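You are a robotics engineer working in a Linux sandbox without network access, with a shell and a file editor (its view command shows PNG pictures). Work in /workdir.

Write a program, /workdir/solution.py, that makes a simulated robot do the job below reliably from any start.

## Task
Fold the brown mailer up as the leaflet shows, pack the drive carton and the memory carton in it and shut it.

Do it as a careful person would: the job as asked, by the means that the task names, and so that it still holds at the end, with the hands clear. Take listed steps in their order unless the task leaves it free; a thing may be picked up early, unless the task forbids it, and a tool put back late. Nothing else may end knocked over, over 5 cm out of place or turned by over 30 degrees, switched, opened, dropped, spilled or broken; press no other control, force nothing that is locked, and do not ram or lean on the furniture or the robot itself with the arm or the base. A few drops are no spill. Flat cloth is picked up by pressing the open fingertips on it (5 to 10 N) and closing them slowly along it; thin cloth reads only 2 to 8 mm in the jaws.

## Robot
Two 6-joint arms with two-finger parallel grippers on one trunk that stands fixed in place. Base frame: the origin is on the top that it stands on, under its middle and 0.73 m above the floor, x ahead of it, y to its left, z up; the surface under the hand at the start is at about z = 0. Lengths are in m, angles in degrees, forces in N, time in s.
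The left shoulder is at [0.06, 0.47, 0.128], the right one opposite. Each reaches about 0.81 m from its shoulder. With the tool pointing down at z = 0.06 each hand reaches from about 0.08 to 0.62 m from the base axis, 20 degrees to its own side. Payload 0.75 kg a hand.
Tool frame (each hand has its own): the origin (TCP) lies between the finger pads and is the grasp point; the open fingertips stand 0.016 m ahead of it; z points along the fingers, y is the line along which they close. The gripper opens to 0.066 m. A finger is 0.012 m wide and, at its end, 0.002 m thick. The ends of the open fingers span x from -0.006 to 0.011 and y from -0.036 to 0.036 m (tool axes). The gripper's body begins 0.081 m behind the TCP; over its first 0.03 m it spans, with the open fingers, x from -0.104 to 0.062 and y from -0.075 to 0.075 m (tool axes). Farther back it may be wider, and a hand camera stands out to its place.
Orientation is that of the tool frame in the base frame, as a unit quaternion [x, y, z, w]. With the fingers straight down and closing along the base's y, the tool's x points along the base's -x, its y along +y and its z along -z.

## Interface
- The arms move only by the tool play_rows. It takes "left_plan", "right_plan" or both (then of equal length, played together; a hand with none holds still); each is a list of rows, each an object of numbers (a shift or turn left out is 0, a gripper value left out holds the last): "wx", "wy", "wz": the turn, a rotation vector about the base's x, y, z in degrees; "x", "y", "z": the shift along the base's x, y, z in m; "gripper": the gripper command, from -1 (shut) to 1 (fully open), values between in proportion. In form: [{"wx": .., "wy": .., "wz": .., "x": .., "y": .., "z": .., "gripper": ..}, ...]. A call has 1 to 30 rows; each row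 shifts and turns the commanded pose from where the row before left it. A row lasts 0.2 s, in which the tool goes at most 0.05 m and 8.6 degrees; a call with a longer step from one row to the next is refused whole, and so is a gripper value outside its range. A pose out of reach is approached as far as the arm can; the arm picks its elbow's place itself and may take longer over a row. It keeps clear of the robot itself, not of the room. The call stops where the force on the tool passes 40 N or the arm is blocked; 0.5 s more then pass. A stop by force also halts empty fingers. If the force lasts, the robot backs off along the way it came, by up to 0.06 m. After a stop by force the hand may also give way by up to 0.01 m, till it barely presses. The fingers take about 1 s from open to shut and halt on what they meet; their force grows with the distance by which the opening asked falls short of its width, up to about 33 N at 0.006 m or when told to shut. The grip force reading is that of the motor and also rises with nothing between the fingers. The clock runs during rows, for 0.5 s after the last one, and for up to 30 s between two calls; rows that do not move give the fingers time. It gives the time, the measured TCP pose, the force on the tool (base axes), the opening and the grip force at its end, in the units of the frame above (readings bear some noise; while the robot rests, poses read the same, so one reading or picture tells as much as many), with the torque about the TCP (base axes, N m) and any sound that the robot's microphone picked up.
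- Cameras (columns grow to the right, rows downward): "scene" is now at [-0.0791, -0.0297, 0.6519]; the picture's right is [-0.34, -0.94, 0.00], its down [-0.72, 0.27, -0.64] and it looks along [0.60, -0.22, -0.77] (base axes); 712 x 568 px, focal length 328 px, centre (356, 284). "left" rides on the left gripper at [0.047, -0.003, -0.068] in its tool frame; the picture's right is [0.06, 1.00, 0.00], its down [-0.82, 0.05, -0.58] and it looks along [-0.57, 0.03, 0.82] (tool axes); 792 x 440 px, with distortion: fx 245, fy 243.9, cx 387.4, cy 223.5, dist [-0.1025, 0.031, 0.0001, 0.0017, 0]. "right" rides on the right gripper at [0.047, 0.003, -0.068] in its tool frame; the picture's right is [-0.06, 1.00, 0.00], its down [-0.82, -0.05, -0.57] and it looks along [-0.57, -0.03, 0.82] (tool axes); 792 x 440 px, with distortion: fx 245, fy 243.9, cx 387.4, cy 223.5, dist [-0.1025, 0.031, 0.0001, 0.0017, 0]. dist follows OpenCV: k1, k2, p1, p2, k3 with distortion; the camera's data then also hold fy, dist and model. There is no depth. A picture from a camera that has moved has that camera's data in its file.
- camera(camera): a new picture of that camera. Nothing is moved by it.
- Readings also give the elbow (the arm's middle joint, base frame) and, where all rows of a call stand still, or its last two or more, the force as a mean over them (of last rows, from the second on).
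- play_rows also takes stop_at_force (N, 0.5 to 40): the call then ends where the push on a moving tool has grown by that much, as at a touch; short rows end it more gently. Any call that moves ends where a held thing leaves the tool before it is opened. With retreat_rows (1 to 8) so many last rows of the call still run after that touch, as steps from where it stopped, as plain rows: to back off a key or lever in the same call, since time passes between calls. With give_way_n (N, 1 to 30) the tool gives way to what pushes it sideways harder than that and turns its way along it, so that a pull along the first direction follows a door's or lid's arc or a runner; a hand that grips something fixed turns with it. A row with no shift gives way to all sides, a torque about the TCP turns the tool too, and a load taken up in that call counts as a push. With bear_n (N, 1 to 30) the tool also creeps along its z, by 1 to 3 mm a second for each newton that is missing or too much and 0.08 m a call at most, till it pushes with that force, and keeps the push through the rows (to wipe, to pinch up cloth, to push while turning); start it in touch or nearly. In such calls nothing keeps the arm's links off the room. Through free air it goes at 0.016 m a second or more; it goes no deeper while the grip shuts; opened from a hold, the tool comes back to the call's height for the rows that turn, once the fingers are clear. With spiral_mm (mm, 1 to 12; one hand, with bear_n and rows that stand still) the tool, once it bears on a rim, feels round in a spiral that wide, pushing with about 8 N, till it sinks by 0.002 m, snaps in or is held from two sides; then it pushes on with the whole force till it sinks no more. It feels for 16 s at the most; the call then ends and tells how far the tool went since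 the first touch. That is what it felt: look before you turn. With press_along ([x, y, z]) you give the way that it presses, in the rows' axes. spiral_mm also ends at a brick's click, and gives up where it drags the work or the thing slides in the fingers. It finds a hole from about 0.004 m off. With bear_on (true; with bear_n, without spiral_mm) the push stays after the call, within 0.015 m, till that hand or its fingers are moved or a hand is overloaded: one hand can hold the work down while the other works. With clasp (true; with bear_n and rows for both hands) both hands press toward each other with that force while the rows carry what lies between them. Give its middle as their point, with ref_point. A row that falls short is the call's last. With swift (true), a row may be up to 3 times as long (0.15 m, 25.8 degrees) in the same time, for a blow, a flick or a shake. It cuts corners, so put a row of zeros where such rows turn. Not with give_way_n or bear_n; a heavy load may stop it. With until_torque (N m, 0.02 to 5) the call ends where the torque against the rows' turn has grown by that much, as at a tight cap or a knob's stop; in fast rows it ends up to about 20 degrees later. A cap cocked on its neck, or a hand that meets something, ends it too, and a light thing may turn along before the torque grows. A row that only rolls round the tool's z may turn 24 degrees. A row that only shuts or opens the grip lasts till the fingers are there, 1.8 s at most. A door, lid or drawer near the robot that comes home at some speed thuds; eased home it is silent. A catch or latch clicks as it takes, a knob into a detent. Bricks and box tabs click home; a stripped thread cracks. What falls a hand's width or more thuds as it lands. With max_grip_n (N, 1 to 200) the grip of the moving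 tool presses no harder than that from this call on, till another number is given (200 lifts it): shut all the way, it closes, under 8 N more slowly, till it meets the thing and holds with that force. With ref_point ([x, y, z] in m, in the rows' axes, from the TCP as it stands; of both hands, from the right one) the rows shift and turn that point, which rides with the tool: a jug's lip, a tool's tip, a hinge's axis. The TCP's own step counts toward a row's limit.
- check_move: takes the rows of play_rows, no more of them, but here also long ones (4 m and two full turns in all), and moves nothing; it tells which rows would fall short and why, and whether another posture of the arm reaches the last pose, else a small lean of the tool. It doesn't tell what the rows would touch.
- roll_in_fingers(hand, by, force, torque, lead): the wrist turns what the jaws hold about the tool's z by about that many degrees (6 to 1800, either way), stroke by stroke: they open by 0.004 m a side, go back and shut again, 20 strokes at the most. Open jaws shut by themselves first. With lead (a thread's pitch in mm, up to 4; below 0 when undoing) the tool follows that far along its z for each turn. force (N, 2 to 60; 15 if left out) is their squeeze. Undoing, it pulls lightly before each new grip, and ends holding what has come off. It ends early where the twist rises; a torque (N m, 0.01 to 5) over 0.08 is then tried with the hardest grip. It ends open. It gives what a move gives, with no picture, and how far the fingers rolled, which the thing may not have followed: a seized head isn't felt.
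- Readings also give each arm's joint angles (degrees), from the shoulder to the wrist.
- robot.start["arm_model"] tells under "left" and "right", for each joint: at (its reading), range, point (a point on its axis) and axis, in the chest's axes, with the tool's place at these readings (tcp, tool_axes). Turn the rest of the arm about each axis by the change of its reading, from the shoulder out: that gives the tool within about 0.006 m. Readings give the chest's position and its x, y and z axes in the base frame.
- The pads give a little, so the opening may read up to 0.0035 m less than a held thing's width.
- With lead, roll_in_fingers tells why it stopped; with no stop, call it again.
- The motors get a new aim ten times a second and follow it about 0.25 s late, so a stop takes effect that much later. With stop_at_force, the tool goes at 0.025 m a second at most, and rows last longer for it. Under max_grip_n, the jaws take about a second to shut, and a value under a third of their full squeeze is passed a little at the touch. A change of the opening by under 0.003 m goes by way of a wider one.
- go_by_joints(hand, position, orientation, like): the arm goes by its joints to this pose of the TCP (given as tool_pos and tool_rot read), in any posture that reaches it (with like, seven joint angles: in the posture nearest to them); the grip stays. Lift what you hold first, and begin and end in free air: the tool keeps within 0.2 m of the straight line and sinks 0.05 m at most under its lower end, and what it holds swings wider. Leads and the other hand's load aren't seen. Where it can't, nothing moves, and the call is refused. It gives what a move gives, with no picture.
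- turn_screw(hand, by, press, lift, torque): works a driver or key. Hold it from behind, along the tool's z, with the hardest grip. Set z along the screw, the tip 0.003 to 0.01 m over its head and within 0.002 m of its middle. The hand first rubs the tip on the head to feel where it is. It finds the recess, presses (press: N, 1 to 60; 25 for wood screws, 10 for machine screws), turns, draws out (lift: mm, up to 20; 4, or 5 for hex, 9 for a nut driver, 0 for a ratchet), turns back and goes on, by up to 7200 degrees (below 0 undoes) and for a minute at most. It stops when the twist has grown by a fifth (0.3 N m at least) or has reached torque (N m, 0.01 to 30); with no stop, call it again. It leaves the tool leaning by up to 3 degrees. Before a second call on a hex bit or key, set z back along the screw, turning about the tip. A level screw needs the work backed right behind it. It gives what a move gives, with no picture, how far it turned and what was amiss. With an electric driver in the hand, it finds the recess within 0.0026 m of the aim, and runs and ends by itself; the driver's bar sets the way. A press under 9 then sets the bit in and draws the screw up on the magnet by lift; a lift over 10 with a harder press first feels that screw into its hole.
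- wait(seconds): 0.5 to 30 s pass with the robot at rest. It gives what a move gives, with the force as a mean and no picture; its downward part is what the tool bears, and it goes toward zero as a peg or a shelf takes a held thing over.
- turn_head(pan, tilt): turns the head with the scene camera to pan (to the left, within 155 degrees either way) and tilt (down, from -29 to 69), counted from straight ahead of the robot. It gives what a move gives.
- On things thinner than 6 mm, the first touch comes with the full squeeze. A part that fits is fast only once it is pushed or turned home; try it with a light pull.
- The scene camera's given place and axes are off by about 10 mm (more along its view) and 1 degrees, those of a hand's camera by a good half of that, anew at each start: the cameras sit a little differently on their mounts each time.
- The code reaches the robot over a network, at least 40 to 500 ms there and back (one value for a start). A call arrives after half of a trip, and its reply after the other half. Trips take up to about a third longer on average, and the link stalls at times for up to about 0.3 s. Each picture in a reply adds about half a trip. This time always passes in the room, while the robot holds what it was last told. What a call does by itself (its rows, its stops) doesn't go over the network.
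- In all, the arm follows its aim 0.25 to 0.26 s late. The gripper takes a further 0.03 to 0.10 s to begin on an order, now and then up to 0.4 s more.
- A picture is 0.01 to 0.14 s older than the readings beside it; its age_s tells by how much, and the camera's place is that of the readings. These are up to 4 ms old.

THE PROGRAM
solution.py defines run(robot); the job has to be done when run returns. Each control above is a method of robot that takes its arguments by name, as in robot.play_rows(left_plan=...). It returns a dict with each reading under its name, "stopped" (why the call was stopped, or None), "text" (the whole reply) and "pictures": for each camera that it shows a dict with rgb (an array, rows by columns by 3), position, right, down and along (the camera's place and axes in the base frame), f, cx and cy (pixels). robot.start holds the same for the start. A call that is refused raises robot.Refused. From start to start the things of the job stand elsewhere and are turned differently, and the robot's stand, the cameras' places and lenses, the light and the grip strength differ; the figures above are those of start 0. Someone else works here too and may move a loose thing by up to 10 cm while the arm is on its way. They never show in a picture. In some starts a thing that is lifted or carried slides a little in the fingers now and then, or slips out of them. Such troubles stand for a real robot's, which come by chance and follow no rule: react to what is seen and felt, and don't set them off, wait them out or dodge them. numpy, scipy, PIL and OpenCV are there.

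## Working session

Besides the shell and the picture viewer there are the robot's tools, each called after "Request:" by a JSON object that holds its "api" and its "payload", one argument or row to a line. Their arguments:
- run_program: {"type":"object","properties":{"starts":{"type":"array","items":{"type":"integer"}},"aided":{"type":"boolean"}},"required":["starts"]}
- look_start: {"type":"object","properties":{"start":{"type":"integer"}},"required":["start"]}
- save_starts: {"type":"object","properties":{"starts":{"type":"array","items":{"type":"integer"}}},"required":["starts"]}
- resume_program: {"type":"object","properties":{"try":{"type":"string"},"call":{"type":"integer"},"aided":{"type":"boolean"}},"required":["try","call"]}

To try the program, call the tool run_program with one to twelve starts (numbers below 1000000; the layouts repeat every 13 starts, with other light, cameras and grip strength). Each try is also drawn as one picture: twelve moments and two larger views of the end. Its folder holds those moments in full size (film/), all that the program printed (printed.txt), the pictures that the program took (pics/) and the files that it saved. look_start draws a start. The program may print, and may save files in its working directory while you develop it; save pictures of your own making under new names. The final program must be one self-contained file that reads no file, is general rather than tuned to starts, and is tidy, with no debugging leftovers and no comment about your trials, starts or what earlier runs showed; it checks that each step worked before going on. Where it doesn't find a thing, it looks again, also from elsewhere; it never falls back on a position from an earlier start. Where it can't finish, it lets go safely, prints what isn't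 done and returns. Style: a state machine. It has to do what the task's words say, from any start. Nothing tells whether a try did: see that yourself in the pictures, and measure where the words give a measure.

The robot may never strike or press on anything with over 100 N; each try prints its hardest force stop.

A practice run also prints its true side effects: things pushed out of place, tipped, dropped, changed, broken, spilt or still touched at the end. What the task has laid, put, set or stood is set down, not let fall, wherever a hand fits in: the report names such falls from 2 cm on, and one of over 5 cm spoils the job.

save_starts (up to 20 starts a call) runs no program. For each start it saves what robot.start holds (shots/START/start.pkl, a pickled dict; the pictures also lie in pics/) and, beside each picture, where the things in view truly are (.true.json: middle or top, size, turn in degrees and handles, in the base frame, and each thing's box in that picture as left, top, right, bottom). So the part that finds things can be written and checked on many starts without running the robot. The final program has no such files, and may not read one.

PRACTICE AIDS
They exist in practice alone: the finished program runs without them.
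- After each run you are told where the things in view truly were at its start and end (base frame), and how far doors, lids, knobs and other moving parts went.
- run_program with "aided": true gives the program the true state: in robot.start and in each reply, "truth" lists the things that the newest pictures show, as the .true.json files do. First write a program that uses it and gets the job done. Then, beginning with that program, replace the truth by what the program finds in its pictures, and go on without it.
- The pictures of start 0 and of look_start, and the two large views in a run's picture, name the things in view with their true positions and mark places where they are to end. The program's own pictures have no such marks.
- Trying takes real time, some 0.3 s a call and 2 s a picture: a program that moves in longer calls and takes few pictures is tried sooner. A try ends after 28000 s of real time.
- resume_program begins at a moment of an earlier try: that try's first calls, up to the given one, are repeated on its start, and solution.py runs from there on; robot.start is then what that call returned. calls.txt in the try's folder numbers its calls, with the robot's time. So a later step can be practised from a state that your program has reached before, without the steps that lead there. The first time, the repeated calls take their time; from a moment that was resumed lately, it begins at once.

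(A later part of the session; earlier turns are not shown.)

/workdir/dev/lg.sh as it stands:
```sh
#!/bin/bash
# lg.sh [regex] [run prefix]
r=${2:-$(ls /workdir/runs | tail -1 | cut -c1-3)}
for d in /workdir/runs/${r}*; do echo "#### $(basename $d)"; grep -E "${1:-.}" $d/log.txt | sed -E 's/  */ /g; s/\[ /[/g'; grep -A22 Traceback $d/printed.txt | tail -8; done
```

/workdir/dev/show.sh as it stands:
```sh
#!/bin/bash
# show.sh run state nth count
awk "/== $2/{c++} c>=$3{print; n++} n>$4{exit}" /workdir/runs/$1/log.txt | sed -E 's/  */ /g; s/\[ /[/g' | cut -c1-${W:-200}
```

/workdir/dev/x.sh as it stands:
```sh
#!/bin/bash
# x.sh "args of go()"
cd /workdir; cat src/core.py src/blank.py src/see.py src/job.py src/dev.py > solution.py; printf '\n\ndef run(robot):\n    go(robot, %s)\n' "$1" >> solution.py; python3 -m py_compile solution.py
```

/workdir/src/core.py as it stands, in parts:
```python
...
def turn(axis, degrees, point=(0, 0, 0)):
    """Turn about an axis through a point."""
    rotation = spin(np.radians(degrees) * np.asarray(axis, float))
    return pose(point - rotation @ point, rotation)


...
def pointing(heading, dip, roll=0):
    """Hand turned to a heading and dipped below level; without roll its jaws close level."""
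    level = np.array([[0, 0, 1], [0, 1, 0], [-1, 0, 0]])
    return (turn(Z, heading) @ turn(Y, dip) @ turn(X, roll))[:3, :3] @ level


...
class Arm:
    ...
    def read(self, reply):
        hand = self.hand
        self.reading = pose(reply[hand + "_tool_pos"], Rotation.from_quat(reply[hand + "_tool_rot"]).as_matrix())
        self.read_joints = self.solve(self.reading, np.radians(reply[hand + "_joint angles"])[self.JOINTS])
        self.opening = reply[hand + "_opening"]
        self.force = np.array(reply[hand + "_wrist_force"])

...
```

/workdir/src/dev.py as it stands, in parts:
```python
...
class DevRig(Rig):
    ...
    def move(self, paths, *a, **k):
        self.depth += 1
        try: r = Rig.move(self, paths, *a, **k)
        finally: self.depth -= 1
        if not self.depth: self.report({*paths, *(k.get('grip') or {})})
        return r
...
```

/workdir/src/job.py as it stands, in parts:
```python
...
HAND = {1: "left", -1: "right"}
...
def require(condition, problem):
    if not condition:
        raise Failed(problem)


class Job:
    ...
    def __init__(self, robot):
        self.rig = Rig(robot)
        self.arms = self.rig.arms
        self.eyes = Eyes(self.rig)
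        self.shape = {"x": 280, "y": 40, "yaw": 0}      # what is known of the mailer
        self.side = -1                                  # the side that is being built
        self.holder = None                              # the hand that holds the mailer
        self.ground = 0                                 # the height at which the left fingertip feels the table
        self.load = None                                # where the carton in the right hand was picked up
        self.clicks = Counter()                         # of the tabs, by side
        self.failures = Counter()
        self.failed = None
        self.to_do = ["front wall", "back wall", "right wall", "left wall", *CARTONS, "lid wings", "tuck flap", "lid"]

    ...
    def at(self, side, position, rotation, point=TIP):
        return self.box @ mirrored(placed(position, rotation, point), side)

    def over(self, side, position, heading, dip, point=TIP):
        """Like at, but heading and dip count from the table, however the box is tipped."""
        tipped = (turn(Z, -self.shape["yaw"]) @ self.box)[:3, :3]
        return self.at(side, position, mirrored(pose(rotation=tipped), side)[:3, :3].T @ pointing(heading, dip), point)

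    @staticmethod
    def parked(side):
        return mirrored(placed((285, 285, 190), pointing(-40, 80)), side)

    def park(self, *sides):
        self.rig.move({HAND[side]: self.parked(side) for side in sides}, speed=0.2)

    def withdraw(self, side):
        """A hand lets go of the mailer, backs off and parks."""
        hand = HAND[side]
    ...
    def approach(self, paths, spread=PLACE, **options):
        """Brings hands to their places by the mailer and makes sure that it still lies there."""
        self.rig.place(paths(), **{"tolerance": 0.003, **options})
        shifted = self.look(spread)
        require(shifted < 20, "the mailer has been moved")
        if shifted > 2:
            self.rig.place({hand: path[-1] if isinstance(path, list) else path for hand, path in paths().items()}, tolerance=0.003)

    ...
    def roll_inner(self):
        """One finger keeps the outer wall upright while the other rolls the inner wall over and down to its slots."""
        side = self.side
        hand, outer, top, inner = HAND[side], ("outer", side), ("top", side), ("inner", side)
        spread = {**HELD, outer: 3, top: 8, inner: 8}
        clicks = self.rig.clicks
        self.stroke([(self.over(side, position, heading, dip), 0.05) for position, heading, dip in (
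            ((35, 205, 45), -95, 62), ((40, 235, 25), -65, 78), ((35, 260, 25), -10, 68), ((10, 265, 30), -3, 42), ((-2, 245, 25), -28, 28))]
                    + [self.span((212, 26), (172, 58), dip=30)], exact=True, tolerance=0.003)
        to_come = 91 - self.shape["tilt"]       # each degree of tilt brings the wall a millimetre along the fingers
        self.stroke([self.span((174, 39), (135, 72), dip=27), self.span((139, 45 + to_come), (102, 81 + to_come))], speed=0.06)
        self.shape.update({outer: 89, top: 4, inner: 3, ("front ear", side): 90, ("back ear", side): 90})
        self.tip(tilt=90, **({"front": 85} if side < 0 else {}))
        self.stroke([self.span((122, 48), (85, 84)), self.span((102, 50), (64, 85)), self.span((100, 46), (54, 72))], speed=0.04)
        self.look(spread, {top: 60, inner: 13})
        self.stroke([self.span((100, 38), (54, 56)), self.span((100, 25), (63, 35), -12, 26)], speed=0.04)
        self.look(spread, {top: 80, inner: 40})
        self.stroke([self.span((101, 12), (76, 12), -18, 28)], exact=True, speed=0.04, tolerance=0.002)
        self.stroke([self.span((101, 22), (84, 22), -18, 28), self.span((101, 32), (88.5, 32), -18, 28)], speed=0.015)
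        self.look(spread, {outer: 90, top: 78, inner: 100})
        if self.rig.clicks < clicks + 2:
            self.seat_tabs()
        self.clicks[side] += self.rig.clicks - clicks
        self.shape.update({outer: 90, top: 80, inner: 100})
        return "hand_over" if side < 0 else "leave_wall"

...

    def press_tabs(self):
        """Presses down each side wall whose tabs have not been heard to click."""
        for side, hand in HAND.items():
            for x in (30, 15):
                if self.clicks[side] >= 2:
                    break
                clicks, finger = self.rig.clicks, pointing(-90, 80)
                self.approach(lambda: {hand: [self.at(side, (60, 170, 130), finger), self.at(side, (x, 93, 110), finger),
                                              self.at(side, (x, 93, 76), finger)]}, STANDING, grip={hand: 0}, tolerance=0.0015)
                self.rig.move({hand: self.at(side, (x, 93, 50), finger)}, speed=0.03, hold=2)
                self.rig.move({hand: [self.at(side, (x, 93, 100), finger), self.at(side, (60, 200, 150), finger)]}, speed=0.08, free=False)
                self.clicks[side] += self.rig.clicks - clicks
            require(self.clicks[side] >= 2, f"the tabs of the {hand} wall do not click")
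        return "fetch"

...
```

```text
truly, at the end (base frame, m): brown mailer middle [0.275, 0.036, 0.002], turned 81.0 degrees; drive carton middle [0.262, -0.32, 0.013], turned 93.0 degrees; brown mailer inside top [0.272, 0.037, 0.003], turned 81.0 degrees; memory carton middle [0.162, -0.324, 0.013], turned 93.0 degrees; brown mailer right lid wing middle [0.228, 0.155, 0.122], turned to 0.4 degrees (shut 90.0, open 0.0); brown mailer right wall top middle [0.29, 0.13, 0.065], turned to 79.3 degrees (shut 90.0, open 0.0); order tray middle [0.212, -0.322, 0.006], turned 93.0 degrees; brown mailer right outer wall middle [0.29, 0.134, 0.033], turned to 89.6 degrees (shut 90.0, open 0.0); brown mailer right back ear middle [0.254, 0.136, 0.034], turned to 89.5 degrees (shut 90.0, open 0.0); brown mailer right inner wall middle [0.289, 0.127, 0.035], turned to 99.9 degrees (shut 90.0, open 0.0); brown mailer right front ear middle [0.325, 0.125, 0.034], turned to 89.5 degrees (shut 90.0, open 0.0); brown mailer tuck flap middle [0.214, 0.045, 0.207], turned to 0.2 degrees (shut 90.0, open 0.0); brown mailer left lid wing middle [0.196, -0.063, 0.122], turned to 1.3 degrees (shut 90.0, open 0.0); brown mailer lid middle [0.212, 0.046, 0.122], turned to 7.8 degrees (shut 90.0, open 0.0); brown mailer left wall top middle [0.261, -0.058, 0.065], turned to 79.9 degrees (shut 90.0, open 0.0); brown mailer left front ear middle [0.297, -0.063, 0.034], turned to 89.5 degrees (shut 90.0, open 0.0)
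truly, parts that move: brown mailer front wall turns from 90 (shut) to 0 (open) degrees: 0 at the start, 0 to 89.4 on the way, 83.6 at the end; brown mailer left front ear turns from 90 (shut) to 0 (open) degrees: -0 at the start, -8.4 to 165.5 on the way, 89.5 at the end; brown mailer left outer wall turns from 90 (shut) to 0 (open) degrees: -0 at the start, -0.9 to 90.6 on the way, 89.6 at the end; brown mailer left wall top turns from 90 (shut) to 0 (open) degrees: 0 at the start, 0 to 99.3 on the way, 79.9 at the end; brown mailer back wall turns from 90 (shut) to 0 (open) degrees: -0 at the start, -0.1 to 127.6 on the way, 83.6 at the end; brown mailer right front ear turns from 90 (shut) to 0 (open) degrees: -0 at the start, -0 to 152.1 on the way, 89.5 at the end; brown mailer left inner wall turns from 90 (shut) to 0 (open) degrees: 0 at the start, 0 to 111 on the way, 99.3 at the end; brown mailer left back ear turns from 90 (shut) to 0 (open) degrees: 0 at the start, 0 to 147.2 on the way, 89.5 at the end
press_tabs: the tabs of the right wall do not click
press_tabs: a hand does not get where it should: stopped in row 7 (right hand): the force on the tool passed its limit at 43 N
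press_tabs: the tabs of the right wall do not click
press_tabs: the tabs of the right wall do not click
press_tabs: the tabs of the right wall do not click
Not done: drive carton, memory carton, lid wings, tuck flap, lid

start 78: the program ran to its end; ended at 688 s after 331 calls; force stops 0; side effects: none; picture: runs/101_start78/film.png
truly, at the start (base frame, m): brown mailer middle [0.326, 0.081, 0.002], turned 98.0 degrees; drive carton middle [0.239, -0.296, 0.013], turned -128.0 degrees; brown mailer inside top [0.322, 0.081, 0.003], turned 98.0 degrees; memory carton middle [0.318, -0.357, 0.013], turned -128.0 degrees; brown mailer front wall middle [0.415, 0.095, 0.002], turned to 0.0 degrees (shut 90.0, open 0.0); brown mailer left outer wall middle [0.344, -0.047, 0.002], turned to -0.0 degrees (shut 90.0, open 0.0); brown mailer left front ear middle [0.431, -0.025, 0.002], turned to -0.0 degrees (shut 90.0, open 0.0); brown mailer back wall middle [0.236, 0.068, 0.002], turned to -0.0 degrees (shut 90.0, open 0.0); brown mailer left wall top middle [0.35, -0.082, 0.002], turned to 0.0 degrees (shut 90.0, open 0.0); brown mailer left back ear middle [0.255, -0.051, 0.002], turned to 0.0 degrees (shut 90.0, open 0.0); brown mailer right outer wall middle [0.307, 0.21, 0.002], turned to -0.0 degrees (shut 90.0, open 0.0); brown mailer right front ear middle [0.396, 0.214, 0.002], turned to -0.0 degrees (shut 90.0, open 0.0); brown mailer left inner wall middle [0.355, -0.116, 0.002], turned to 0.0 degrees (shut 90.0, open 0.0); brown mailer right back ear middle [0.22, 0.188, 0.002], turned to 0.0 degrees (shut 90.0, open 0.0); order tray middle [0.278, -0.326, 0.006], turned -128.0 degrees; brown mailer right wall top middle [0.302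, 0.245, 0.002], turned to 0.0 degrees (shut 90.0, open 0.0)
truly, at the end (base frame, m): brown mailer middle [0.241, -0.003, 0.002], turned 76.0 degrees; order tray middle [0.278, -0.326, 0.006], turned -128.0 degrees; brown mailer right wall top middle [0.265, 0.09, 0.065], turned to 80.1 degrees (shut 90.0, open 0.0); brown mailer left wall top middle [0.218, -0.095, 0.065], turned to 82.7 degrees (shut 90.0, open 0.0); brown mailer right outer wall middle [0.265, 0.093, 0.033], turned to 89.6 degrees (shut 90.0, open 0.0); brown mailer left front ear middle [0.253, -0.104, 0.035], turned to 89.9 degrees (shut 90.0, open 0.0); brown mailer right inner wall middle [0.264, 0.086, 0.035], turned to 99.1 degrees (shut 90.0, open 0.0); brown mailer right front ear middle [0.3, 0.08, 0.035], turned to 89.7 degrees (shut 90.0, open 0.0); brown mailer left outer wall middle [0.217, -0.098, 0.033], turned to 89.6 degrees (shut 90.0, open 0.0); brown mailer left inner wall middle [0.219, -0.091, 0.034], turned to 96.6 degrees (shut 90.0, open 0.0); brown mailer lid middle [0.24, -0.002, 0.062], turned to 92.2 degrees (shut 90.0, open 0.0); brown mailer front wall middle [0.302, -0.018, 0.033], turned to 83.4 degrees (shut 90.0, open 0.0); brown mailer tuck flap middle [0.295, -0.016, 0.032], turned to 87.1 degrees (shut 90.0, open 0.0); brown mailer back wall middle [0.184, 0.012, 0.033], turned to 90.1 degrees (shut 90.0, open 0.0)
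truly, parts that move: brown mailer front wall turns from 90 (shut) to 0 (open) degrees: 0 at the start, 0 to 89.3 on the way, 83.4 at the end; brown mailer left outer wall turns from 90 (shut) to 0 (open) degrees: -0 at the start, -0.1 to 90.4 on the way, 89.6 at the end; brown mailer left front ear turns from 90 (shut) to 0 (open) degrees: -0 at the start, -0 to 164.8 on the way, 89.9 at the end; brown mailer back wall turns from 90 (shut) to 0 (open) degrees: -0 at the start, -0 to 125.6 on the way, 90.1 at the end; brown mailer left wall top turns from 90 (shut) to 0 (open) degrees: 0 at the start, 0 to 98.9 on the way, 82.7 at the end; brown mailer left back ear turns from 90 (shut) to 0 (open) degrees: 0 at the start, 0 to 147.5 on the way, 89.5 at the end; brown mailer right outer wall turns from 90 (shut) to 0 (open) degrees: -0 at the start, -5.6 to 90.4 on the way, 89.6 at the end; brown mailer right front ear turns from 90 (shut) to 0 (open) degrees: -0 at the start, -0 to 151.8 on the way, 89.7 at the end
The mailer is folded, packed and shut.

start 79: the program ran to its end; ended at 639 s after 324 calls; force stops 0; side effects: none; picture: runs/101_start79/film.png
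truly, at the start (base frame, m): brown mailer middle [0.221, 0.018, 0.002], turned 58.0 degrees; drive carton middle [0.23, -0.295, 0.013], turned -134.0 degrees; brown mailer inside top [0.218, 0.021, 0.003], turned 58.0 degrees; memory carton middle [0.302, -0.365, 0.013], turned -134.0 degrees; order tray middle [0.266, -0.33, 0.006], turned -134.0 degrees; brown mailer right inner wall middle [0.327, 0.187, 0.002], turned to 0.0 degrees (shut 90.0, open 0.0); brown mailer right wall top middle [0.309, 0.158, 0.002], turned to 0.0 degrees (shut 90.0, open 0.0); brown mailer left front ear middle [0.232, -0.132, 0.002], turned to -0.0 degrees (shut 90.0, open 0.0); brown mailer right back ear middle [0.21, 0.168, 0.002], turned to 0.0 degrees (shut 90.0, open 0.0); brown mailer right outer wall middle [0.29, 0.128, 0.002], turned to -0.0 degrees (shut 90.0, open 0.0); brown mailer right lid wing middle [0.127, 0.208, 0.002], turned to 0.0 degrees (shut 90.0, open 0.0); brown mailer left inner wall middle [0.115, -0.15, 0.002], turned to 0.0 degrees (shut 90.0, open 0.0); brown mailer left wall top middle [0.133, -0.121, 0.002], turned to 0.0 degrees (shut 90.0, open 0.0); brown mailer right front ear middle [0.361, 0.074, 0.002], turned to -0.0 degrees (shut 90.0, open 0.0)
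truly, at the end (base frame, m): brown mailer middle [0.24, 0.002, 0.002], turned 75.0 degrees; order tray middle [0.27, -0.333, 0.006], turned -136.0 degrees; brown mailer right wall top middle [0.265, 0.093, 0.065], turned to 80.4 degrees (shut 90.0, open 0.0); brown mailer right outer wall middle [0.266, 0.097, 0.033], turned to 89.6 degrees (shut 90.0, open 0.0); brown mailer left wall top middle [0.215, -0.09, 0.065], turned to 82.7 degrees (shut 90.0, open 0.0); brown mailer right inner wall middle [0.264, 0.09, 0.035], turned to 98.9 degrees (shut 90.0, open 0.0); brown mailer left front ear middle [0.251, -0.1, 0.035], turned to 89.9 degrees (shut 90.0, open 0.0); brown mailer right front ear middle [0.3, 0.084, 0.035], turned to 89.6 degrees (shut 90.0, open 0.0); brown mailer left outer wall middle [0.215, -0.094, 0.033], turned to 89.6 degrees (shut 90.0, open 0.0); brown mailer left inner wall middle [0.216, -0.087, 0.034], turned to 96.6 degrees (shut 90.0, open 0.0); brown mailer left lid wing middle [0.215, -0.082, 0.039], turned to 89.0 degrees (shut 90.0, open 0.0); brown mailer lid middle [0.238, 0.002, 0.062], turned to 93.0 degrees (shut 90.0, open 0.0); brown mailer front wall middle [0.301, -0.015, 0.033], turned to 83.4 degrees (shut 90.0, open 0.0); brown mailer tuck flap middle [0.294, -0.013, 0.032], turned to 86.2 degrees (shut 90.0, open 0.0); brown mailer back wall middle [0.183, 0.017, 0.033], turned to 89.3 degrees (shut 90.0, open 0.0)
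truly, parts that move: brown mailer right inner wall turns from 90 (shut) to 0 (open) degrees: 0 at the start, 0 to 109.5 on the way, 98.9 at the end; brown mailer right wall top turns from 90 (shut) to 0 (open) degrees: 0 at the start, 0 to 88.2 on the way, 80.4 at the end; brown mailer left front ear turns from 90 (shut) to 0 (open) degrees: -0 at the start, -0 to 164.8 on the way, 89.9 at the end; brown mailer right back ear turns from 90 (shut) to 0 (open) degrees: 0 at the start, 0 to 165.4 on the way, 89.5 at the end; brown mailer right outer wall turns from 90 (shut) to 0 (open) degrees: -0 at the start, -6.2 to 90.4 on the way, 89.6 at the end; brown mailer right lid wing turns from 90 (shut) to 0 (open) degrees: 0 at the start, -0.2 to 95.5 on the way, 89 at the end; brown mailer left inner wall turns from 90 (shut) to 0 (open) degrees: 0 at the start, -0.1 to 105.8 on the way, 96.6 at the end; brown mailer left wall top turns from 90 (shut) to 0 (open) degrees: 0 at the start, 0 to 98.6 on the way, 82.7 at the end
The mailer is folded, packed and shut.

start 80: the program ran to its end; ended at 646 s after 322 calls; force stops 0; side effects: none; picture: runs/101_start80/film.png
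truly, at the start (base frame, m): brown mailer middle [0.324, 0.054, 0.002], turned 74.0 degrees; drive carton middle [0.316, -0.419, 0.013], turned 103.0 degrees; brown mailer inside top [0.32, 0.056, 0.003], turned 74.0 degrees; memory carton middle [0.218, -0.441, 0.013], turned 103.0 degrees; order tray middle [0.267, -0.43, 0.006], turned 103.0 degrees; brown mailer right inner wall middle [0.378, 0.246, 0.002], turned to 0.0 degrees (shut 90.0, open 0.0); brown mailer left inner wall middle [0.269, -0.137, 0.002], turned to 0.0 degrees (shut 90.0, open 0.0); brown mailer right wall top middle [0.369, 0.213, 0.002], turned to 0.0 degrees (shut 90.0, open 0.0); brown mailer left wall top middle [0.279, -0.104, 0.002], turned to 0.0 degrees (shut 90.0, open 0.0); brown mailer right outer wall middle [0.359, 0.18, 0.002], turned to -0.0 degrees (shut 90.0, open 0.0); brown mailer right back ear middle [0.271, 0.195, 0.002], turned to 0.0 degrees (shut 90.0, open 0.0); brown mailer left front ear middle [0.376, -0.086, 0.002], turned to -0.0 degrees (shut 90.0, open 0.0); brown mailer left outer wall middle [0.288, -0.071, 0.002], turned to -0.0 degrees (shut 90.0, open 0.0); brown mailer right front ear middle [0.443, 0.147, 0.002], turned to -0.0 degrees (shut 90.0, open 0.0); brown mailer right lid wing middle [0.181, 0.21, 0.002], turned to 0.0 degrees (shut 90.0, open 0.0)
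truly, at the end (base frame, m): brown mailer middle [0.249, 0.003, 0.002], turned 79.0 degrees; brown mailer right wall top middle [0.268, 0.097, 0.065], turned to 80.9 degrees (shut 90.0, open 0.0); brown mailer right outer wall middle [0.269, 0.1, 0.033], turned to 89.6 degrees (shut 90.0, open 0.0); brown mailer left wall top middle [0.231, -0.09, 0.065], turned to 81.4 degrees (shut 90.0, open 0.0); brown mailer right inner wall middle [0.267, 0.093, 0.035], turned to 98.4 degrees (shut 90.0, open 0.0); brown mailer right front ear middle [0.304, 0.089, 0.035], turned to 89.7 degrees (shut 90.0, open 0.0); order tray middle [0.259, -0.431, 0.006], turned 103.0 degrees; brown mailer left front ear middle [0.266, -0.097, 0.035], turned to 89.8 degrees (shut 90.0, open 0.0); brown mailer left outer wall middle [0.23, -0.093, 0.033], turned to 89.6 degrees (shut 90.0, open 0.0); brown mailer left inner wall middle [0.231, -0.086, 0.035], turned to 97.9 degrees (shut 90.0, open 0.0); brown mailer lid middle [0.246, 0.004, 0.062], turned to 94.1 degrees (shut 90.0, open 0.0); brown mailer back wall middle [0.191, 0.015, 0.033], turned to 88.2 degrees (shut 90.0, open 0.0); brown mailer front wall middle [0.311, -0.009, 0.033], turned to 83.3 degrees (shut 90.0, open 0.0); brown mailer tuck flap middle [0.303, -0.007, 0.032], turned to 85.0 degrees (shut 90.0, open 0.0)
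truly, parts that move: brown mailer right inner wall turns from 90 (shut) to 0 (open) degrees: 0 at the start, 0 to 109.1 on the way, 98.4 at the end; brown mailer left inner wall turns from 90 (shut) to 0 (open) degrees: 0 at the start, 0 to 108 on the way, 97.9 at the end; brown mailer right wall top turns from 90 (shut) to 0 (open) degrees: 0 at the start, 0 to 89.6 on the way, 80.9 at the end; brown mailer left wall top turns from 90 (shut) to 0 (open) degrees: 0 at the start, 0 to 98.4 on the way, 81.4 at the end; brown mailer right outer wall turns from 90 (shut) to 0 (open) degrees: -0 at the start, -5.2 to 90.4 on the way, 89.6 at the end; brown mailer right back ear turns from 90 (shut) to 0 (open) degrees: 0 at the start, 0 to 167.6 on the way, 89.5 at the end; brown mailer left front ear turns from 90 (shut) to 0 (open) degrees: -0 at the start, -1.2 to 164 on the way, 89.8 at the end; brown mailer left outer wall turns from 90 (shut) to 0 (open) degrees: -0 at the start, -0.2 to 90.4 on the way, 89.6 at the end
The mailer is folded, packed and shut.

start 81: the program ran to its end; ended at 642 s after 318 calls; force stops 0; side effects: none; picture: runs/101_start81/film.png
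truly, at the start (base frame, m): brown mailer middle [0.349, 0.031, 0.002], turned 109.0 degrees; drive carton middle [0.272, -0.437, 0.013], turned 27.0 degrees; brown mailer inside top [0.345, 0.029, 0.003], turned 109.0 degrees; memory carton middle [0.228, -0.347, 0.013], turned 27.0 degrees; brown mailer back wall middle [0.263, 0.002, 0.002], turned to -0.0 degrees (shut 90.0, open 0.0); brown mailer left back ear middle [0.303, -0.113, 0.002], turned to 0.0 degrees (shut 90.0, open 0.0); brown mailer lid middle [0.179, -0.027, 0.002], turned to -0.0 degrees (shut 90.0, open 0.0); brown mailer left outer wall middle [0.39, -0.092, 0.002], turned to -0.0 degrees (shut 90.0, open 0.0); brown mailer right back ear middle [0.226, 0.117, 0.002], turned to 0.0 degrees (shut 90.0, open 0.0); brown mailer front wall middle [0.434, 0.06, 0.002], turned to 0.0 degrees (shut 90.0, open 0.0); brown mailer left lid wing middle [0.213, -0.131, 0.002], turned to 0.0 degrees (shut 90.0, open 0.0); brown mailer right outer wall middle [0.307, 0.154, 0.002], turned to -0.0 degrees (shut 90.0, open 0.0); brown mailer left wall top middle [0.402, -0.126, 0.002], turned to 0.0 degrees (shut 90.0, open 0.0); brown mailer right lid wing middle [0.143, 0.078, 0.002], turned to 0.0 degrees (shut 90.0, open 0.0); brown mailer left front ear middle [0.472, -0.056, 0.002], turned to -0.0 degrees (shut 90.0, open 0.0); brown mailer right wall top middle [0.296, 0.187, 0.002], turned to 0.0 degrees (shut 90.0, open 0.0)
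truly, at the end (base frame, m): brown mailer middle [0.256, 0.006, 0.002], turned 79.0 degrees; brown mailer right wall top middle [0.274, 0.099, 0.065], turned to 79.9 degrees (shut 90.0, open 0.0); order tray middle [0.25, -0.392, 0.006], turned 27.0 degrees; brown mailer right outer wall middle [0.275, 0.102, 0.033], turned to 89.6 degrees (shut 90.0, open 0.0); brown mailer left wall top middle [0.237, -0.088, 0.065], turned to 82.5 degrees (shut 90.0, open 0.0); brown mailer right inner wall middle [0.273, 0.095, 0.035], turned to 99.3 degrees (shut 90.0, open 0.0); brown mailer right front ear middle [0.31, 0.092, 0.035], turned to 89.5 degrees (shut 90.0, open 0.0); brown mailer left front ear middle [0.273, -0.095, 0.035], turned to 89.9 degrees (shut 90.0, open 0.0); brown mailer left outer wall middle [0.236, -0.091, 0.033], turned to 89.6 degrees (shut 90.0, open 0.0); brown mailer left inner wall middle [0.238, -0.084, 0.034], turned to 96.8 degrees (shut 90.0, open 0.0); brown mailer lid middle [0.252, 0.006, 0.062], turned to 93.9 degrees (shut 90.0, open 0.0); brown mailer back wall middle [0.197, 0.017, 0.033], turned to 88.4 degrees (shut 90.0, open 0.0); brown mailer front wall middle [0.317, -0.006, 0.033], turned to 83.4 degrees (shut 90.0, open 0.0); brown mailer tuck flap middle [0.31, -0.005, 0.032], turned to 85.3 degrees (shut 90.0, open 0.0)
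truly, parts that move: brown mailer back wall turns from 90 (shut) to 0 (open) degrees: -0 at the start, -0 to 127.2 on the way, 88.4 at the end; brown mailer left back ear turns from 90 (shut) to 0 (open) degrees: 0 at the start, 0 to 148.4 on the way, 89.5 at the end; brown mailer lid turns from 90 (shut) to 0 (open) degrees: -0 at the start, -5 to 93.9 on the way, 93.9 at the end; brown mailer left outer wall turns from 90 (shut) to 0 (open) degrees: -0 at the start, -1.4 to 90.4 on the way, 89.6 at the end; brown mailer right back ear turns from 90 (shut) to 0 (open) degrees: 0 at the start, 0 to 165.5 on the way, 89.5 at the end; brown mailer front wall turns from 90 (shut) to 0 (open) degrees: 0 at the start, 0 to 89.7 on the way, 83.4 at the end; brown mailer left lid wing turns from 90 (shut) to 0 (open) degrees: 0 at the start, 0 to 94.5 on the way, 89 at the end; brown mailer right outer wall turns from 90 (shut) to 0 (open) degrees: -0 at the start, -6.3 to 90.4 on the way, 89.6 at the end
The mailer is folded, packed and shut.
```

```bash
cd /workdir && for s in 73 77; do echo "#### $s"; awk '/== roll_inner/{n++} n==1 && /roll_inner\+1[5-9]|seat_tabs|hand_over\+9|heard/' runs/101_start$s/log.txt | sed -E 's/  */ /g; s/\[ /[/g' | cut -c1-200 | head -16; W=200 dev/show.sh 101_start$s set_down 1 32; done
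```

```text
#### 73
130 !! roll_inner+15 stopped in row 6 (right hand): the held thing left the tool [] [1.8 0.2 1.8] [2.3 11.2 -3.2]
131 mv roll_inner+15 R[-10 -80 35] e[2 2 5] F[-4 -9 7] o36.1
132 look roll_inner+16 fit 1.11 (425 60 y4.2 t90 l0 r0) err [0 -2 -1] [-1 1 0] r.top=99/78 r.in=34/38
136 mv roll_inner+17 R[-21 -86 13] e[-3 3 1] F[11 18 1] o23.2
137 mv roll_inner+18 R[-31 -101 25] e[-13 -6 -7] F[-4 27 -11] o11.1/6
138 look roll_inner+19 fit 1.11 (423 54 y6.1 t91 l0 r0) err [0 -3 -2] [-2 0 -1] l.S=-7/0 r.top=69/78 r.in=111/100
139 mv seat_tabs+3 R[-32 -92 27] e[-13 -6 -5] F[0 20 -5] o8.3/33
140 mv seat_tabs+4 R[-32 -92 28] e[-13 -6 -5] F[0 21 -7] o9.4/12
141 mv seat_tabs+6 R[-37 -97 26] e[-5 1 -2] F[12 2 8] o21.4
142 mv seat_tabs+8 R[-49 -100 23] e[-17 -8 -5] F[-7 28 -6] o21.5
144 !! hand_over+2 ['heard: click, click']
151 look hand_over+9 fit 1.14 (420 55 y6.2 t90 l0 r1) err [0 -1 0] [-1 1 -1] r.top=81/80 r.in=99/100
198 == set_down clock 460
199 mv set_down+2 R[-49 -95 118] e[3 3 -5] r[-1 0 0] F[2 -10 8] o8.2/33
200 mv set_down+3 R[-12 -95 22] e[4 4 3] r[0 0 -1] F[-3 -3 0] o54.4
201 mv set_down+4 R[21 -97 88] e[-1 0 -7] r[-1 0 0] F[-3 -2 -9] o54.4
202 mv set_down+5 R[58 -199 153] e[-2 1 3] r[0 1 0] F[8 13 5] o54.4
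203 look set_down+7 fit 1.16 (262 -3 y-11.2 t0 l0 r0) err [2 -1 0] [0 0 0] Flap=0/-4
203 == press_tabs clock 476
207 mv press_tabs+7 R[30 -94 75] e[0 -1 -1] F[-2 -2 -10] o0.0
208 look press_tabs+7 fit 1.13 (261 -2 y-11.3 t0 l0 r0) err [1 0 0] [0 0 0]
209 mv press_tabs+9 R[33 -90 67] e[3 3 17] F[2 3 29] o0.0
210 mv press_tabs+10 R[61 -199 152] e[1 1 2] F[8 14 2] o0.0
214 mv press_tabs+7 R[15 -92 80] e[0 1 4] F[0 -6 18] o0.0
215 look press_tabs+7 fit 1.12 (263 3 y-11.0 t0 l0 r0) err [1 0 0] [0 0 0]
219 mv press_tabs+7 R[14 -93 79] e[-1 0 3] F[-1 -9 34] o0.0
220 !! press_tabs+9 stopped in row 3 (right hand): the force on the tool passed its limit at 47 N [] [-1.8 0.4 -2.8] [-4.4 -7.9 -4.4]
221 !! press_tabs+9 stopped in row 3 (right hand): the force on the tool passed its limit at 49 N [] [-0.9 -1.1 -0.8] [-7.7 -12.4 -5.1]
222 !! press_tabs+9 stopped in row 3 (right hand): the force on the tool passed its limit at 46 N [] [-2.4 1.2 -2.8] [-0.4 0.7 0.8]
PRINT press_tabs: a hand does not get where it should: stopped in row 3 (right hand): the force on the tool passed its limit at 46 N
222 == recover clock 504
223 mv withdraw+7 L[-17 249 198] e[4 -1 6] F[1 -1 -8] o55.4
224 mv withdraw+8 L[-31 281 189] e[1 0 -1] F[-8 5 -7] o55.4
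225 mv withdraw+7 R[24 -106 131] e[7 -3 -32] F[-1 0 -10] o0.0
226 mv withdraw+8 R[74 -278 193] e[-3 0 3] F[9 11 5] o0.0
227 look recover+25 fit 1.16 (263 7 y-10.7 t0 l0 r0) err [1 0 0] [0 0 0]
227 == press_tabs clock 511
230 mv press_tabs+7 R[29 -92 76] e[-1 1 0] F[4 10 -4] o0.0
231 look press_tabs+7 fit 1.14 (263 8 y-10.7 t0 l0 r0) err [1 0 0] [0 0 0]
232 mv press_tabs+9 R[29 -91 67] e[-1 2 17] F[1 4 30] o0.0
233 mv press_tabs+10 R[60 -201 151] e[0 -1 1] F[7 14 3] o0.0
237 mv press_tabs+7 R[15 -93 80] e[0 0 4] F[-4 -19 16] o0.0
238 look press_tabs+7 fit 1.12 (265 12 y-10.8 t0 l0 r0) err [1 0 0] [0 0 0]
240 !! press_tabs+7 stopped in row 1 (right hand): the force on the tool passed its limit at 40 N [] [-0.4 0.6 -0.1] [-1.9 -3.4 -1.9]
241 mv press_tabs+7 R[15 -89 81] e[0 1 0] F[7 2 34] o0.0
#### 77
120 mv roll_inner+15 R[-12 -82 30] e[0 0 0] F[5 -9 6] o37.3
121 look roll_inner+16 fit 1.18 (421 64 y4.6 t91 l-0 r0) err [0 -2 0] [-1 0 0] r.top=99/81 r.in=41/41
125 mv roll_inner+17 R[-16 -84 13] e[2 4 1] F[8 -3 15] o26.6
126 mv roll_inner+18 R[-18 -99 20] e[0 -5 -12] F[-3 26 -6] o13.6
127 look roll_inner+19 fit 1.16 (420 60 y6.3 t91 l-0 r-0) err [-1 -3 0] [-1 0 0] l.S=-7/0 r.top=69/78 r.in=111/100
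128 mv seat_tabs+3 R[-18 -93 24] e[0 -4 -9] F[0 19 -4] o8.8/21
129 mv seat_tabs+4 R[-18 -93 24] e[0 -4 -9] F[0 21 -3] o9.0/11
130 mv seat_tabs+6 R[-19 -98 23] e[0 2 -2] F[8 -3 10] o22.8
131 mv seat_tabs+8 R[-21 -98 18] e[-3 -5 -7] F[-2 21 2] o20.7
140 look hand_over+9 fit 1.23 (422 63 y6.1 t91 l-0 r0) err [-1 0 0] [0 0 0] F=83/83 r.top=77/80 r.in=103/100
160 !! raise_side+11 ['heard: click, click']
187 == set_down clock 467
188 mv set_down+2 R[-42 -101 109] e[5 2 1] r[0 0 0] F[0 -11 11] o8.7/21
189 mv set_down+3 R[-8 -97 20] e[0 3 6] r[1 1 0] F[-6 -8 2] o54.6
190 mv set_down+4 R[33 -100 83] e[-1 -1 -5] r[-1 0 0] F[-1 -1 -9] o54.6
191 mv set_down+5 R[58 -201 151] e[-2 -1 1] r[0 0 0] F[5 11 3] o54.6
192 look set_down+7 fit 1.32 (261 -3 y-8.9 t0 l0 r0) err [1 -1 0] [0 0 1]
192 == press_tabs clock 482
196 mv press_tabs+7 R[29 -96 73] e[-1 -3 -3] F[5 11 0] o0.0
197 look press_tabs+7 fit 1.31 (260 -3 y-8.9 t0 l0 r0) err [0 -1 0] [0 0 0]
198 mv press_tabs+9 R[32 -88 68] e[2 5 18] F[3 2 27] o0.0
199 mv press_tabs+10 R[60 -198 151] e[0 2 1] F[8 12 1] o0.0
203 mv press_tabs+7 R[12 -98 70] e[-3 -5 -6] F[5 13 0] o0.0
204 look press_tabs+7 fit 1.25 (260 -0 y-9.9 t0 l0 r0) err [0 -1 0] [0 0 0]
206 mv press_tabs+7 R[14 -94 76] e[-1 -1 0] F[2 1 3] o0.0
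207 mv press_tabs+9 R[14 -89 68] e[-1 4 18] F[1 1 29] o0.0
208 mv press_tabs+10 R[57 -199 149] e[-3 1 -1] F[7 11 1] o0.0
PRINT press_tabs: the tabs of the right wall do not click
208 == recover clock 512
209 mv withdraw+7 L[-25 261 193] e[0 4 5] F[1 -3 -12] o54.4
210 mv withdraw+8 L[-23 283 188] e[1 -2 -2] F[-11 5 -9] o54.4
211 mv withdraw+7 R[55 -212 222] e[-2 1 3] F[0 1 -9] o0.0
212 mv withdraw+8 R[74 -278 188] e[0 -2 -2] F[6 10 6] o0.0
213 look recover+25 fit 1.30 (260 4 y-10.4 t0 l0 r0) err [0 -1 0] [0 0 0]
213 == press_tabs clock 520
217 mv press_tabs+7 R[29 -94 74] e[-1 -1 -2] F[5 16 -1] o0.0
218 look press_tabs+7 fit 1.28 (260 4 y-10.4 t0 l0 r0) err [0 -1 0] [0 0 0]
219 mv press_tabs+9 R[32 -90 67] e[2 3 17] F[1 2 26] o0.0
220 mv press_tabs+10 R[60 -201 151] e[0 -1 1] F[6 11 2] o0.0
224 mv press_tabs+7 R[17 -91 81] e[2 2 5] F[5 0 29] o0.0
225 look press_tabs+7 fit 1.25 (262 9 y-10.2 t0 l0 r0) err [0 0 0] [0 0 0]
228 mv press_tabs+7 R[14 -92 78] e[-1 1 2] F[0 -3 28] o0.0
229 !! press_tabs+9 stopped in row 4 (right hand): the force on the tool passed its limit at 51 N [] [-3.1 1.4 -1.8] [0.1 -2.8 3.3]
230 !! press_tabs+9 stopped in row 5 (right hand): the force on the tool passed its limit at 40 N [] [-3. 1.5 -1.7] [-1.6 -4. 2.3]
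```

```bash
cd /workdir && for d in runs/09[3-9]* runs/10*; do n=$(grep -c "mv press_tabs" $d/log.txt); [ $n -gt 0 ] && echo "$(basename $d) $(grep -E 'mv press_tabs\+9|!! press_tabs' $d/log.txt | sed -E 's/  */ /g; s/\[ /[/g' | awk '/heard/{printf "CLICK "; next} /mv/{printf "%s %s %s %s %s %s %s %s %s | ", $4,$5,$6,$7,$8,$9,$10,$11,$12; next} {printf "STOP "}' | cut -c1-260)"; done
```

```text
093_start15 CLICK L[30 89 68] e[0 -4 18] F[3 -1 31] | CLICK R[30 -90 68] e[0 3 18] F[2 1 28] | 
093_start17 CLICK R[30 -91 66] e[0 2 16] F[2 -1 28] | 
093_start29 CLICK L[30 92 68] e[0 -1 18] F[1 -1 30] | 
095_start28 CLICK L[30 91 67] e[0 -2 17] F[2 -2 28] | 
095_start38 CLICK L[30 91 67] e[0 -2 17] F[5 -3 27] | CLICK R[31 -90 67] e[1 3 17] F[2 0 26] | 
097_start42 L[33 91 67] e[3 -2 17] F[3 0 32] | CLICK L[16 90 68] e[1 -3 18] F[0 -3 33] | CLICK R[30 -89 68] e[0 4 18] F[1 1 29] | 
097_start45 CLICK L[29 92 68] e[-1 -1 18] F[2 0 30] | 
097_start54 CLICK L[31 89 68] e[1 -4 18] F[1 -2 33] | 
098_start46 CLICK L[31 90 67] e[1 -3 17] F[1 -2 26] | CLICK R[31 -90 69] e[1 3 19] F[2 1 28] | 
098_start52 CLICK L[31 89 68] e[1 -4 18] F[2 -1 32] | 
098_start53 CLICK L[29 90 67] e[-1 -3 17] F[2 -3 29] | 
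099_start58 STOP STOP L[36 89 77] e[6 -4 21] F[-7 16 24] | L[15 89 68] e[0 -4 18] F[1 2 30] | STOP L[35 88 75] e[5 -5 22] F[10 0 34] | STOP L[16 89 78] e[1 -4 25] F[5 2 34] | STOP L[33 88 75] e[3 -5 22] F[3 6 28] | CLICK L[16 89 69] e[1 -4 19] F[3 0 30] | CLICK R[32 -90 6
100_start65 CLICK L[32 91 69] e[2 -2 19] F[4 -2 29] | 
100_start66 CLICK L[33 90 68] e[3 -3 18] F[5 -2 24] | 
100_start71 CLICK L[31 90 68] e[1 -3 18] F[3 0 28] | CLICK R[31 -87 68] e[1 6 18] F[0 0 27] | 
101_start73 R[33 -90 67] e[3 3 17] F[2 3 29] | STOP STOP STOP R[29 -91 67] e[-1 2 17] F[1 4 30] | STOP STOP STOP STOP R[30 -90 68] e[0 3 18] F[1 4 29] | STOP STOP STOP R[28 -91 68] e[-2 2 18] F[2 4 30] | STOP STOP STOP STOP R[30 -89 68] e[0 4 18] F[2 3 30] | STOP STOP STO
101_start75 CLICK L[31 93 67] e[1 0 17] F[3 0 26] | 
101_start77 R[32 -88 68] e[2 5 18] F[3 2 27] | R[14 -89 68] e[-1 4 18] F[1 1 29] | R[32 -90 67] e[2 3 17] F[1 2 26] | STOP STOP STOP R[28 -91 67] e[-2 2 17] F[-1 0 27] | R[15 -90 67] e[0 3 17] F[2 -1 34] | R[31 -91 67] e[1 2 17] F[-1 4 26] | R[14 -90 67] e[-1 3 17] F[0 3 
```

```bash
cd /workdir && for d in runs/09[3-9]* runs/10*; do echo "$(basename $d | cut -c1-3,10-) $(awk '/== fold_ears/{s++} /== fold_wings/{w=1} /heard/{n=gsub(/click/,"click"); t=$0; sub(/.*heard: /,"",t); sub(/.\].*/,"",t); printf "%s%s:%s ", (s>1?"L.":"R."), $3, (n?n:t); tot+=n} END{printf "=%d", tot}' $d/log.txt)"; done | awk '{print}' | cut -c1-150
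```

```text
09313 R.seat_tabs+6:2 L.seat_tabs+6:2 =4
09314 R.seat_tabs+6:2 L.seat_tabs+6:2 =4
09315 L.press_tabs+9:2 L.press_tabs+9:2 =4
09317 L.seat_tabs+6:2 L.press_tabs+9:2 =4
09319 R.seat_tabs+6:2 L.seat_tabs+6:2 =4
09320 R.seat_tabs+6:2 L.seat_tabs+6:2 =4
09321 R.seat_tabs+6:2 L.seat_tabs+6:2 =4
09322 R.seat_tabs+6:2 L.seat_tabs+6:2 =4
09325 R.seat_tabs+6:2 L.seat_tabs+6:2 =4
09329 R.seat_tabs+6:2 L.press_tabs+9:2 =4
09415 =0
09528 R.seat_tabs+6:2 L.press_tabs+9:2 =4
09531 R.seat_tabs+8:2 L.seat_tabs+6:2 =4
09532 R.seat_tabs+6:2 L.seat_tabs+6:2 =4
09533 R.seat_tabs+6:2 L.seat_tabs+6:2 =4
09536 R.seat_tabs+6:2 L.seat_tabs+3:2 =4
09537 R.seat_tabs+6:2 L.seat_tabs+6:2 =4
09538 L.press_tabs+9:2 L.press_tabs+9:2 =4
09539 R.seat_tabs+6:2 L.seat_tabs+6:2 =4
09540 R.seat_tabs+6:2 L.seat_tabs+6:2 =4
09541 R.seat_tabs+6:2 L.seat_tabs+6:2 =4
09632 =0
09742 L.press_tabs+9:2 L.press_tabs+9:2 =4
09743 R.seat_tabs+6:2 L.seat_tabs+6:2 =4
09744 R.seat_tabs+6:2 L.seat_tabs+6:2 =4
09745 R.seat_tabs+6:2 L.press_tabs+9:2 =4
09747 R.seat_tabs+6:2 L.seat_tabs+6:2 =4
09754 R.roll_inner+18:2 L.press_tabs+9:2 =4
09846 L.press_tabs+9:2 L.press_tabs+9:2 =4
09848 R.seat_tabs+6:2 L.seat_tabs+6:2 =4
09849 R.roll_inner+18:2 L.seat_tabs+6:2 =4
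09850 R.seat_tabs+6:2 L.seat_tabs+6:2 =4
09851 R.roll_inner+18:2 L.roll_inner+18:2 =4
09852 R.seat_tabs+8:2 L.press_tabs+9:2 =4
09853 R.seat_tabs+6:2 L.press_tabs+9:2 =4
09855 =0
09856 R.seat_tabs+6:2 L.seat_tabs+6:2 =4
09867 R.seat_tabs+6:2 L.seat_tabs+6:2 =4
09953 R.seat_tabs+3:2 L.seat_tabs+6:2 =4
09955 R.seat_tabs+6:2 L.seat_tabs+6:2 =4
09957 R.seat_tabs+6:2 L.seat_tabs+6:2 =4
09958 L.press_tabs+9:2 L.press_tabs+9:2 =4
09959 R.seat_tabs+6:2 L.seat_tabs+6:2 =4
09960 R.seat_tabs+6:2 L.seat_tabs+6:2 =4
09961 R.roll_inner+18:2 L.seat_tabs+6:2 =4
09962 R.seat_tabs+8:2 L.seat_tabs+6:2 =4
09963 R.seat_tabs+6:2 L.seat_tabs+6:2 =4
09964 R.seat_tabs+6:2 L.seat_tabs+6:2 =4
10055 R.seat_tabs+6:2 L.seat_tabs+6:2 =4
10058 R.seat_tabs+6:2 L.seat_tabs+6:2 =4
10059 R.seat_tabs+6:2 L.seat_tabs+6:2 =4
10064 R.seat_tabs+6:2 L.seat_tabs+6:2 =4
10065 R.seat_tabs+6:2 L.press_tabs+9:2 =4
10066 R.seat_tabs+6:2 L.press_tabs+9:2 =4
10068 R.seat_tabs+6:2 L.seat_tabs+6:2 =4
10069 R.seat_tabs+6:2 L.seat_tabs+6:2 =4
10070 R.seat_tabs+6:2 L.seat_tabs+6:2 =4
10071 L.press_tabs+9:2 L.press_tabs+9:2 =4
10172 R.seat_tabs+8:2 L.seat_tabs+6:2 =4
10173 R.hand_over+2:2 L.seat_tabs+6:2 =4
10174 R.seat_tabs+6:2 L.seat_tabs+6:2 =4
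10175 R.seat_tabs+6:2 L.press_tabs+9:2 =4
10176 R.seat_tabs+6:2 L.seat_tabs+6:2 =4
10177 L.raise_side+11:2 L.seat_tabs+6:2 =4
10178 R.seat_tabs+6:2 L.seat_tabs+6:2 =4
10179 R.seat_tabs+6:2 L.seat_tabs+6:2 =4
10180 R.seat_tabs+6:2 L.seat_tabs+6:2 =4
10181 R.seat_tabs+6:2 L.seat_tabs+6:2 =4
```

```bash
cd /workdir && python3 - <<'EOF'
p='src/job.py'; s=open(p).read()
old=s[s.index('    def press_tabs(self):'):s.index('    @staticmethod\n    def locate')]
new='''    def press_tabs(self):
        """Presses the side walls down until all four tabs have been heard to click."""
        finger = turn(Y, 12)[:3, :3] @ pointing(-90, 80)        # it leans away from the lid's wing
        for x, side in product((28, 18), (self.loose, -self.loose)):
            if self.rig.clicks < 4:
                hand, aside, above = HAND[side], (60, 190, 140), (x, 93, 105)
                self.approach(lambda: {hand: [self.at(side, position, finger) for position in (aside, above, (x, 93, 76))]},
                              STANDING, grip={hand: 0}, tolerance=0.0015)
                self.rig.move({hand: self.at(side, (x, 93, 50), finger)}, speed=0.03, hold=2)
                self.rig.move({hand: [self.at(side, position, finger) for position in (above, aside)]}, speed=0.08, free=False)
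        require(self.rig.clicks >= 4, "the tabs of a side wall do not click")
        return "fetch"

'''
s=s.replace(old,new)
s=s.replace('''        self.clicks = Counter()                         # of the tabs, by side
''','''        self.loose = 1                                  # the side whose tabs are the likelier not to have clicked
''')
s=s.replace('''        self.clicks[side] += self.rig.clicks - clicks
        self.shape.update({outer: 90''','''        if self.rig.clicks < clicks + 2:
            self.loose = side
        self.shape.update({outer: 90''')
open(p,'w').write(s)
EOF
grep -n "clicks" src/*.py | grep -v stage; dev/x.sh ""; GAP=.015 python3 dev/dry.py v | grep -E "press_tabs|PRINT"; dev/lg.sh "tuck_flap\+(13|16|18|19|20|21)|true" 101 | awk '/####/{n++} n<=4' | cut -c1-150 | head -70
```

```text
src/core.py:175:        self.clicks = 0
src/core.py:188:            self.clicks += " ".join(re.findall(r"heard:.*", reply["text"])).count("click")
src/job.py:444:        clicks = self.rig.clicks
src/job.py:459:        if self.rig.clicks < clicks + 2:
src/job.py:461:        if self.rig.clicks < clicks + 2:
src/job.py:533:            if self.rig.clicks < 4:
src/job.py:539:        require(self.rig.clicks >= 4, "the tabs of a side wall do not click")
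116 == press_tabs clock 0
117 mv press_tabs+6 L[28 93 76] e[0 0 0] F[ 0  0 16] o0.0 [ 51  24  85  16  74 -52]
118 mv press_tabs+8 L[28 93 50] e[0 0 0] F[ 0  0 16] o0.0 [ 51  25  87  16  70 -53]
119 mv press_tabs+9 L[ 60 190 140] e[0 0 0] F[ 0  0 16] o0.0 [ 38  15  86  15  85 -62]
120 mv press_tabs+6 R[ 28 -93  76] e[0 0 0] F[0 0 4] o0.0 [ 53  16  97  17  65 -34]
121 mv press_tabs+8 R[ 28 -93  50] e[0 0 0] F[0 0 4] o0.0 [ 53  18  99  17  61 -35]
122 mv press_tabs+9 R[  60 -190  140] e[0 0 0] F[0 0 4] o0.0 [ 41   1 104  16  75 -43]
123 mv press_tabs+6 L[18 93 76] e[0 0 0] F[ 0  0 16] o0.0 [ 51  22  87  16  73 -51]
124 mv press_tabs+8 L[18 93 50] e[0 0 0] F[ 0  0 16] o0.0 [ 51  24  89  16  69 -53]
125 mv press_tabs+9 L[ 60 190 140] e[0 0 0] F[ 0  0 16] o0.0 [ 38  15  86  15  85 -62]
126 mv press_tabs+6 R[ 18 -93  76] e[0 0 0] F[0 0 4] o0.0 [ 54  15  98  17  64 -33]
127 mv press_tabs+8 R[ 18 -93  50] e[0 0 0] F[0 0 4] o0.0 [ 54  17 100  18  60 -34]
128 mv press_tabs+9 R[  60 -190  140] e[0 0 0] F[0 0 4] o0.0 [ 41   1 104  16  75 -43]
PRINT The mailer is folded, packed and shut.
#### 101_start72
294 true (244 5 y-22.2 t0 l0 r0)
296 true (242 5 y-13.9 t0 l0 r0) Lid=49 Flap=99
297 mv tuck_flap+13 L[44 78 71] e[1 5 0] F[-10 3 3] o4.5/21
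298 true (243 2 y-11.5 t1 l0 r1) Lid=69
302 mv tuck_flap+16 R[-40 3 109] e[0 3 4] F[2 -12 -2] o0.2
303 true (239 1 y-9.7 t4 l0 r0)
304 mv tuck_flap+18 R[-32 0 81] e[-5 0 5] F[-5 0 10] o0.2
305 true (241 2 y-11.0 t1 l0 r0)
306 mv tuck_flap+19 L[52 76 73] e[-6 3 0] F[9 3 2] o10.7/1 R[-31 -1 79] e[-5 -1 7] F[-6 4 15] o0.2
307 true (247 -1 y-11.5 t0 l0 r0) B=87 Lid=73 Flap=93 l.w=91
308 mv tuck_flap+20 L[45 115 86] e[-6 2 -6] F[13 -4 -6] o10.6/0
309 true (251 0 y-9.2 t0 l0 r0) l.w=88
310 mv tuck_flap+21 R[-27 0 78] e[-2 0 10] F[-3 3 16] o0.2
311 true (251 0 y-9.2 t0 l0 r0) Lid=77
313 true (251 0 y-9.2 t0 l0 r0)
#### 101_start73
#### 101_start74
306 true (242 5 y-22.2 t0 l0 r0)
308 true (239 5 y-16.8 t0 l0 r0) Lid=48 Flap=104
309 mv tuck_flap+13 L[43 76 71] e[0 3 0] F[-8 3 4] o3.1/33
310 true (240 1 y-15.0 t1 l-1 r0) Lid=67
313 mv tuck_flap+16 R[-40 1 106] e[-1 1 1] F[0 0 4] o0.0
314 true (232 5 y-16.8 t4 l0 r0)
315 mv tuck_flap+18 R[-36 -1 84] e[-9 -1 8] F[-5 -2 14] o0.0
316 true (234 5 y-18.1 t1 l0 r0)
317 mv tuck_flap+19 L[50 74 74] e[-7 1 1] F[3 4 4] o9.8/0 R[-33 0 82] e[-8 0 9] F[-6 -2 16] o0.0
318 true (238 4 y-18.1 t0 l0 r0) Lid=69 Flap=97 l.w=94
319 mv tuck_flap+20 L[41 113 83] e[-10 1 -10] F[13 -4 -8] o9.7/0
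320 true (243 5 y-13.9 t0 l0 r0) Lid=72 l.w=89
321 mv tuck_flap+21 R[-27 1 76] e[-2 1 9] F[-3 6 13] o0.0
322 true (243 5 y-13.9 t0 l0 r0) Lid=80 Flap=94
324 true (243 5 y-13.9 t0 l0 r0) Lid=82
#### 101_start75
307 true (242 8 y-20.4 t0 l0 r0)
309 true (243 10 y-13.3 t0 l0 r0) Lid=48 Flap=100
310 mv tuck_flap+13 L[46 79 71] e[3 6 0] F[-9 1 2] o4.3/21
311 true (245 6 y-11.0 t0 l0 r1) Lid=68
314 mv tuck_flap+16 R[-39 -3 103] e[0 -3 -2] F[-2 7 4] o0.0
315 true (242 5 y-10.4 t3 l-1 r0)
316 mv tuck_flap+18 R[-29 2 83] e[-2 2 7] F[-3 1 9] o0.0
317 true (242 5 y-10.4 t2 l0 r0)
318 mv tuck_flap+19 L[52 77 73] e[-6 4 1] F[6 3 1] o10.5/1 R[-27 2 81] e[-1 2 8] F[-2 1 11] o0.0
319 true (246 3 y-11.5 t0 l0 r0) B=88 Lid=72 Flap=94
320 mv tuck_flap+20 L[46 116 88] e[-5 3 -5] F[13 -4 -7] o10.0/0
321 true (249 4 y-9.7 t0 l0 r0)
322 mv tuck_flap+21 R[-25 4 80] e[0 4 13] F[-3 1 15] o0.0
323 true (250 6 y-9.7 t0 l0 r0)
325 true (250 6 y-9.7 t0 l0 r0)
```

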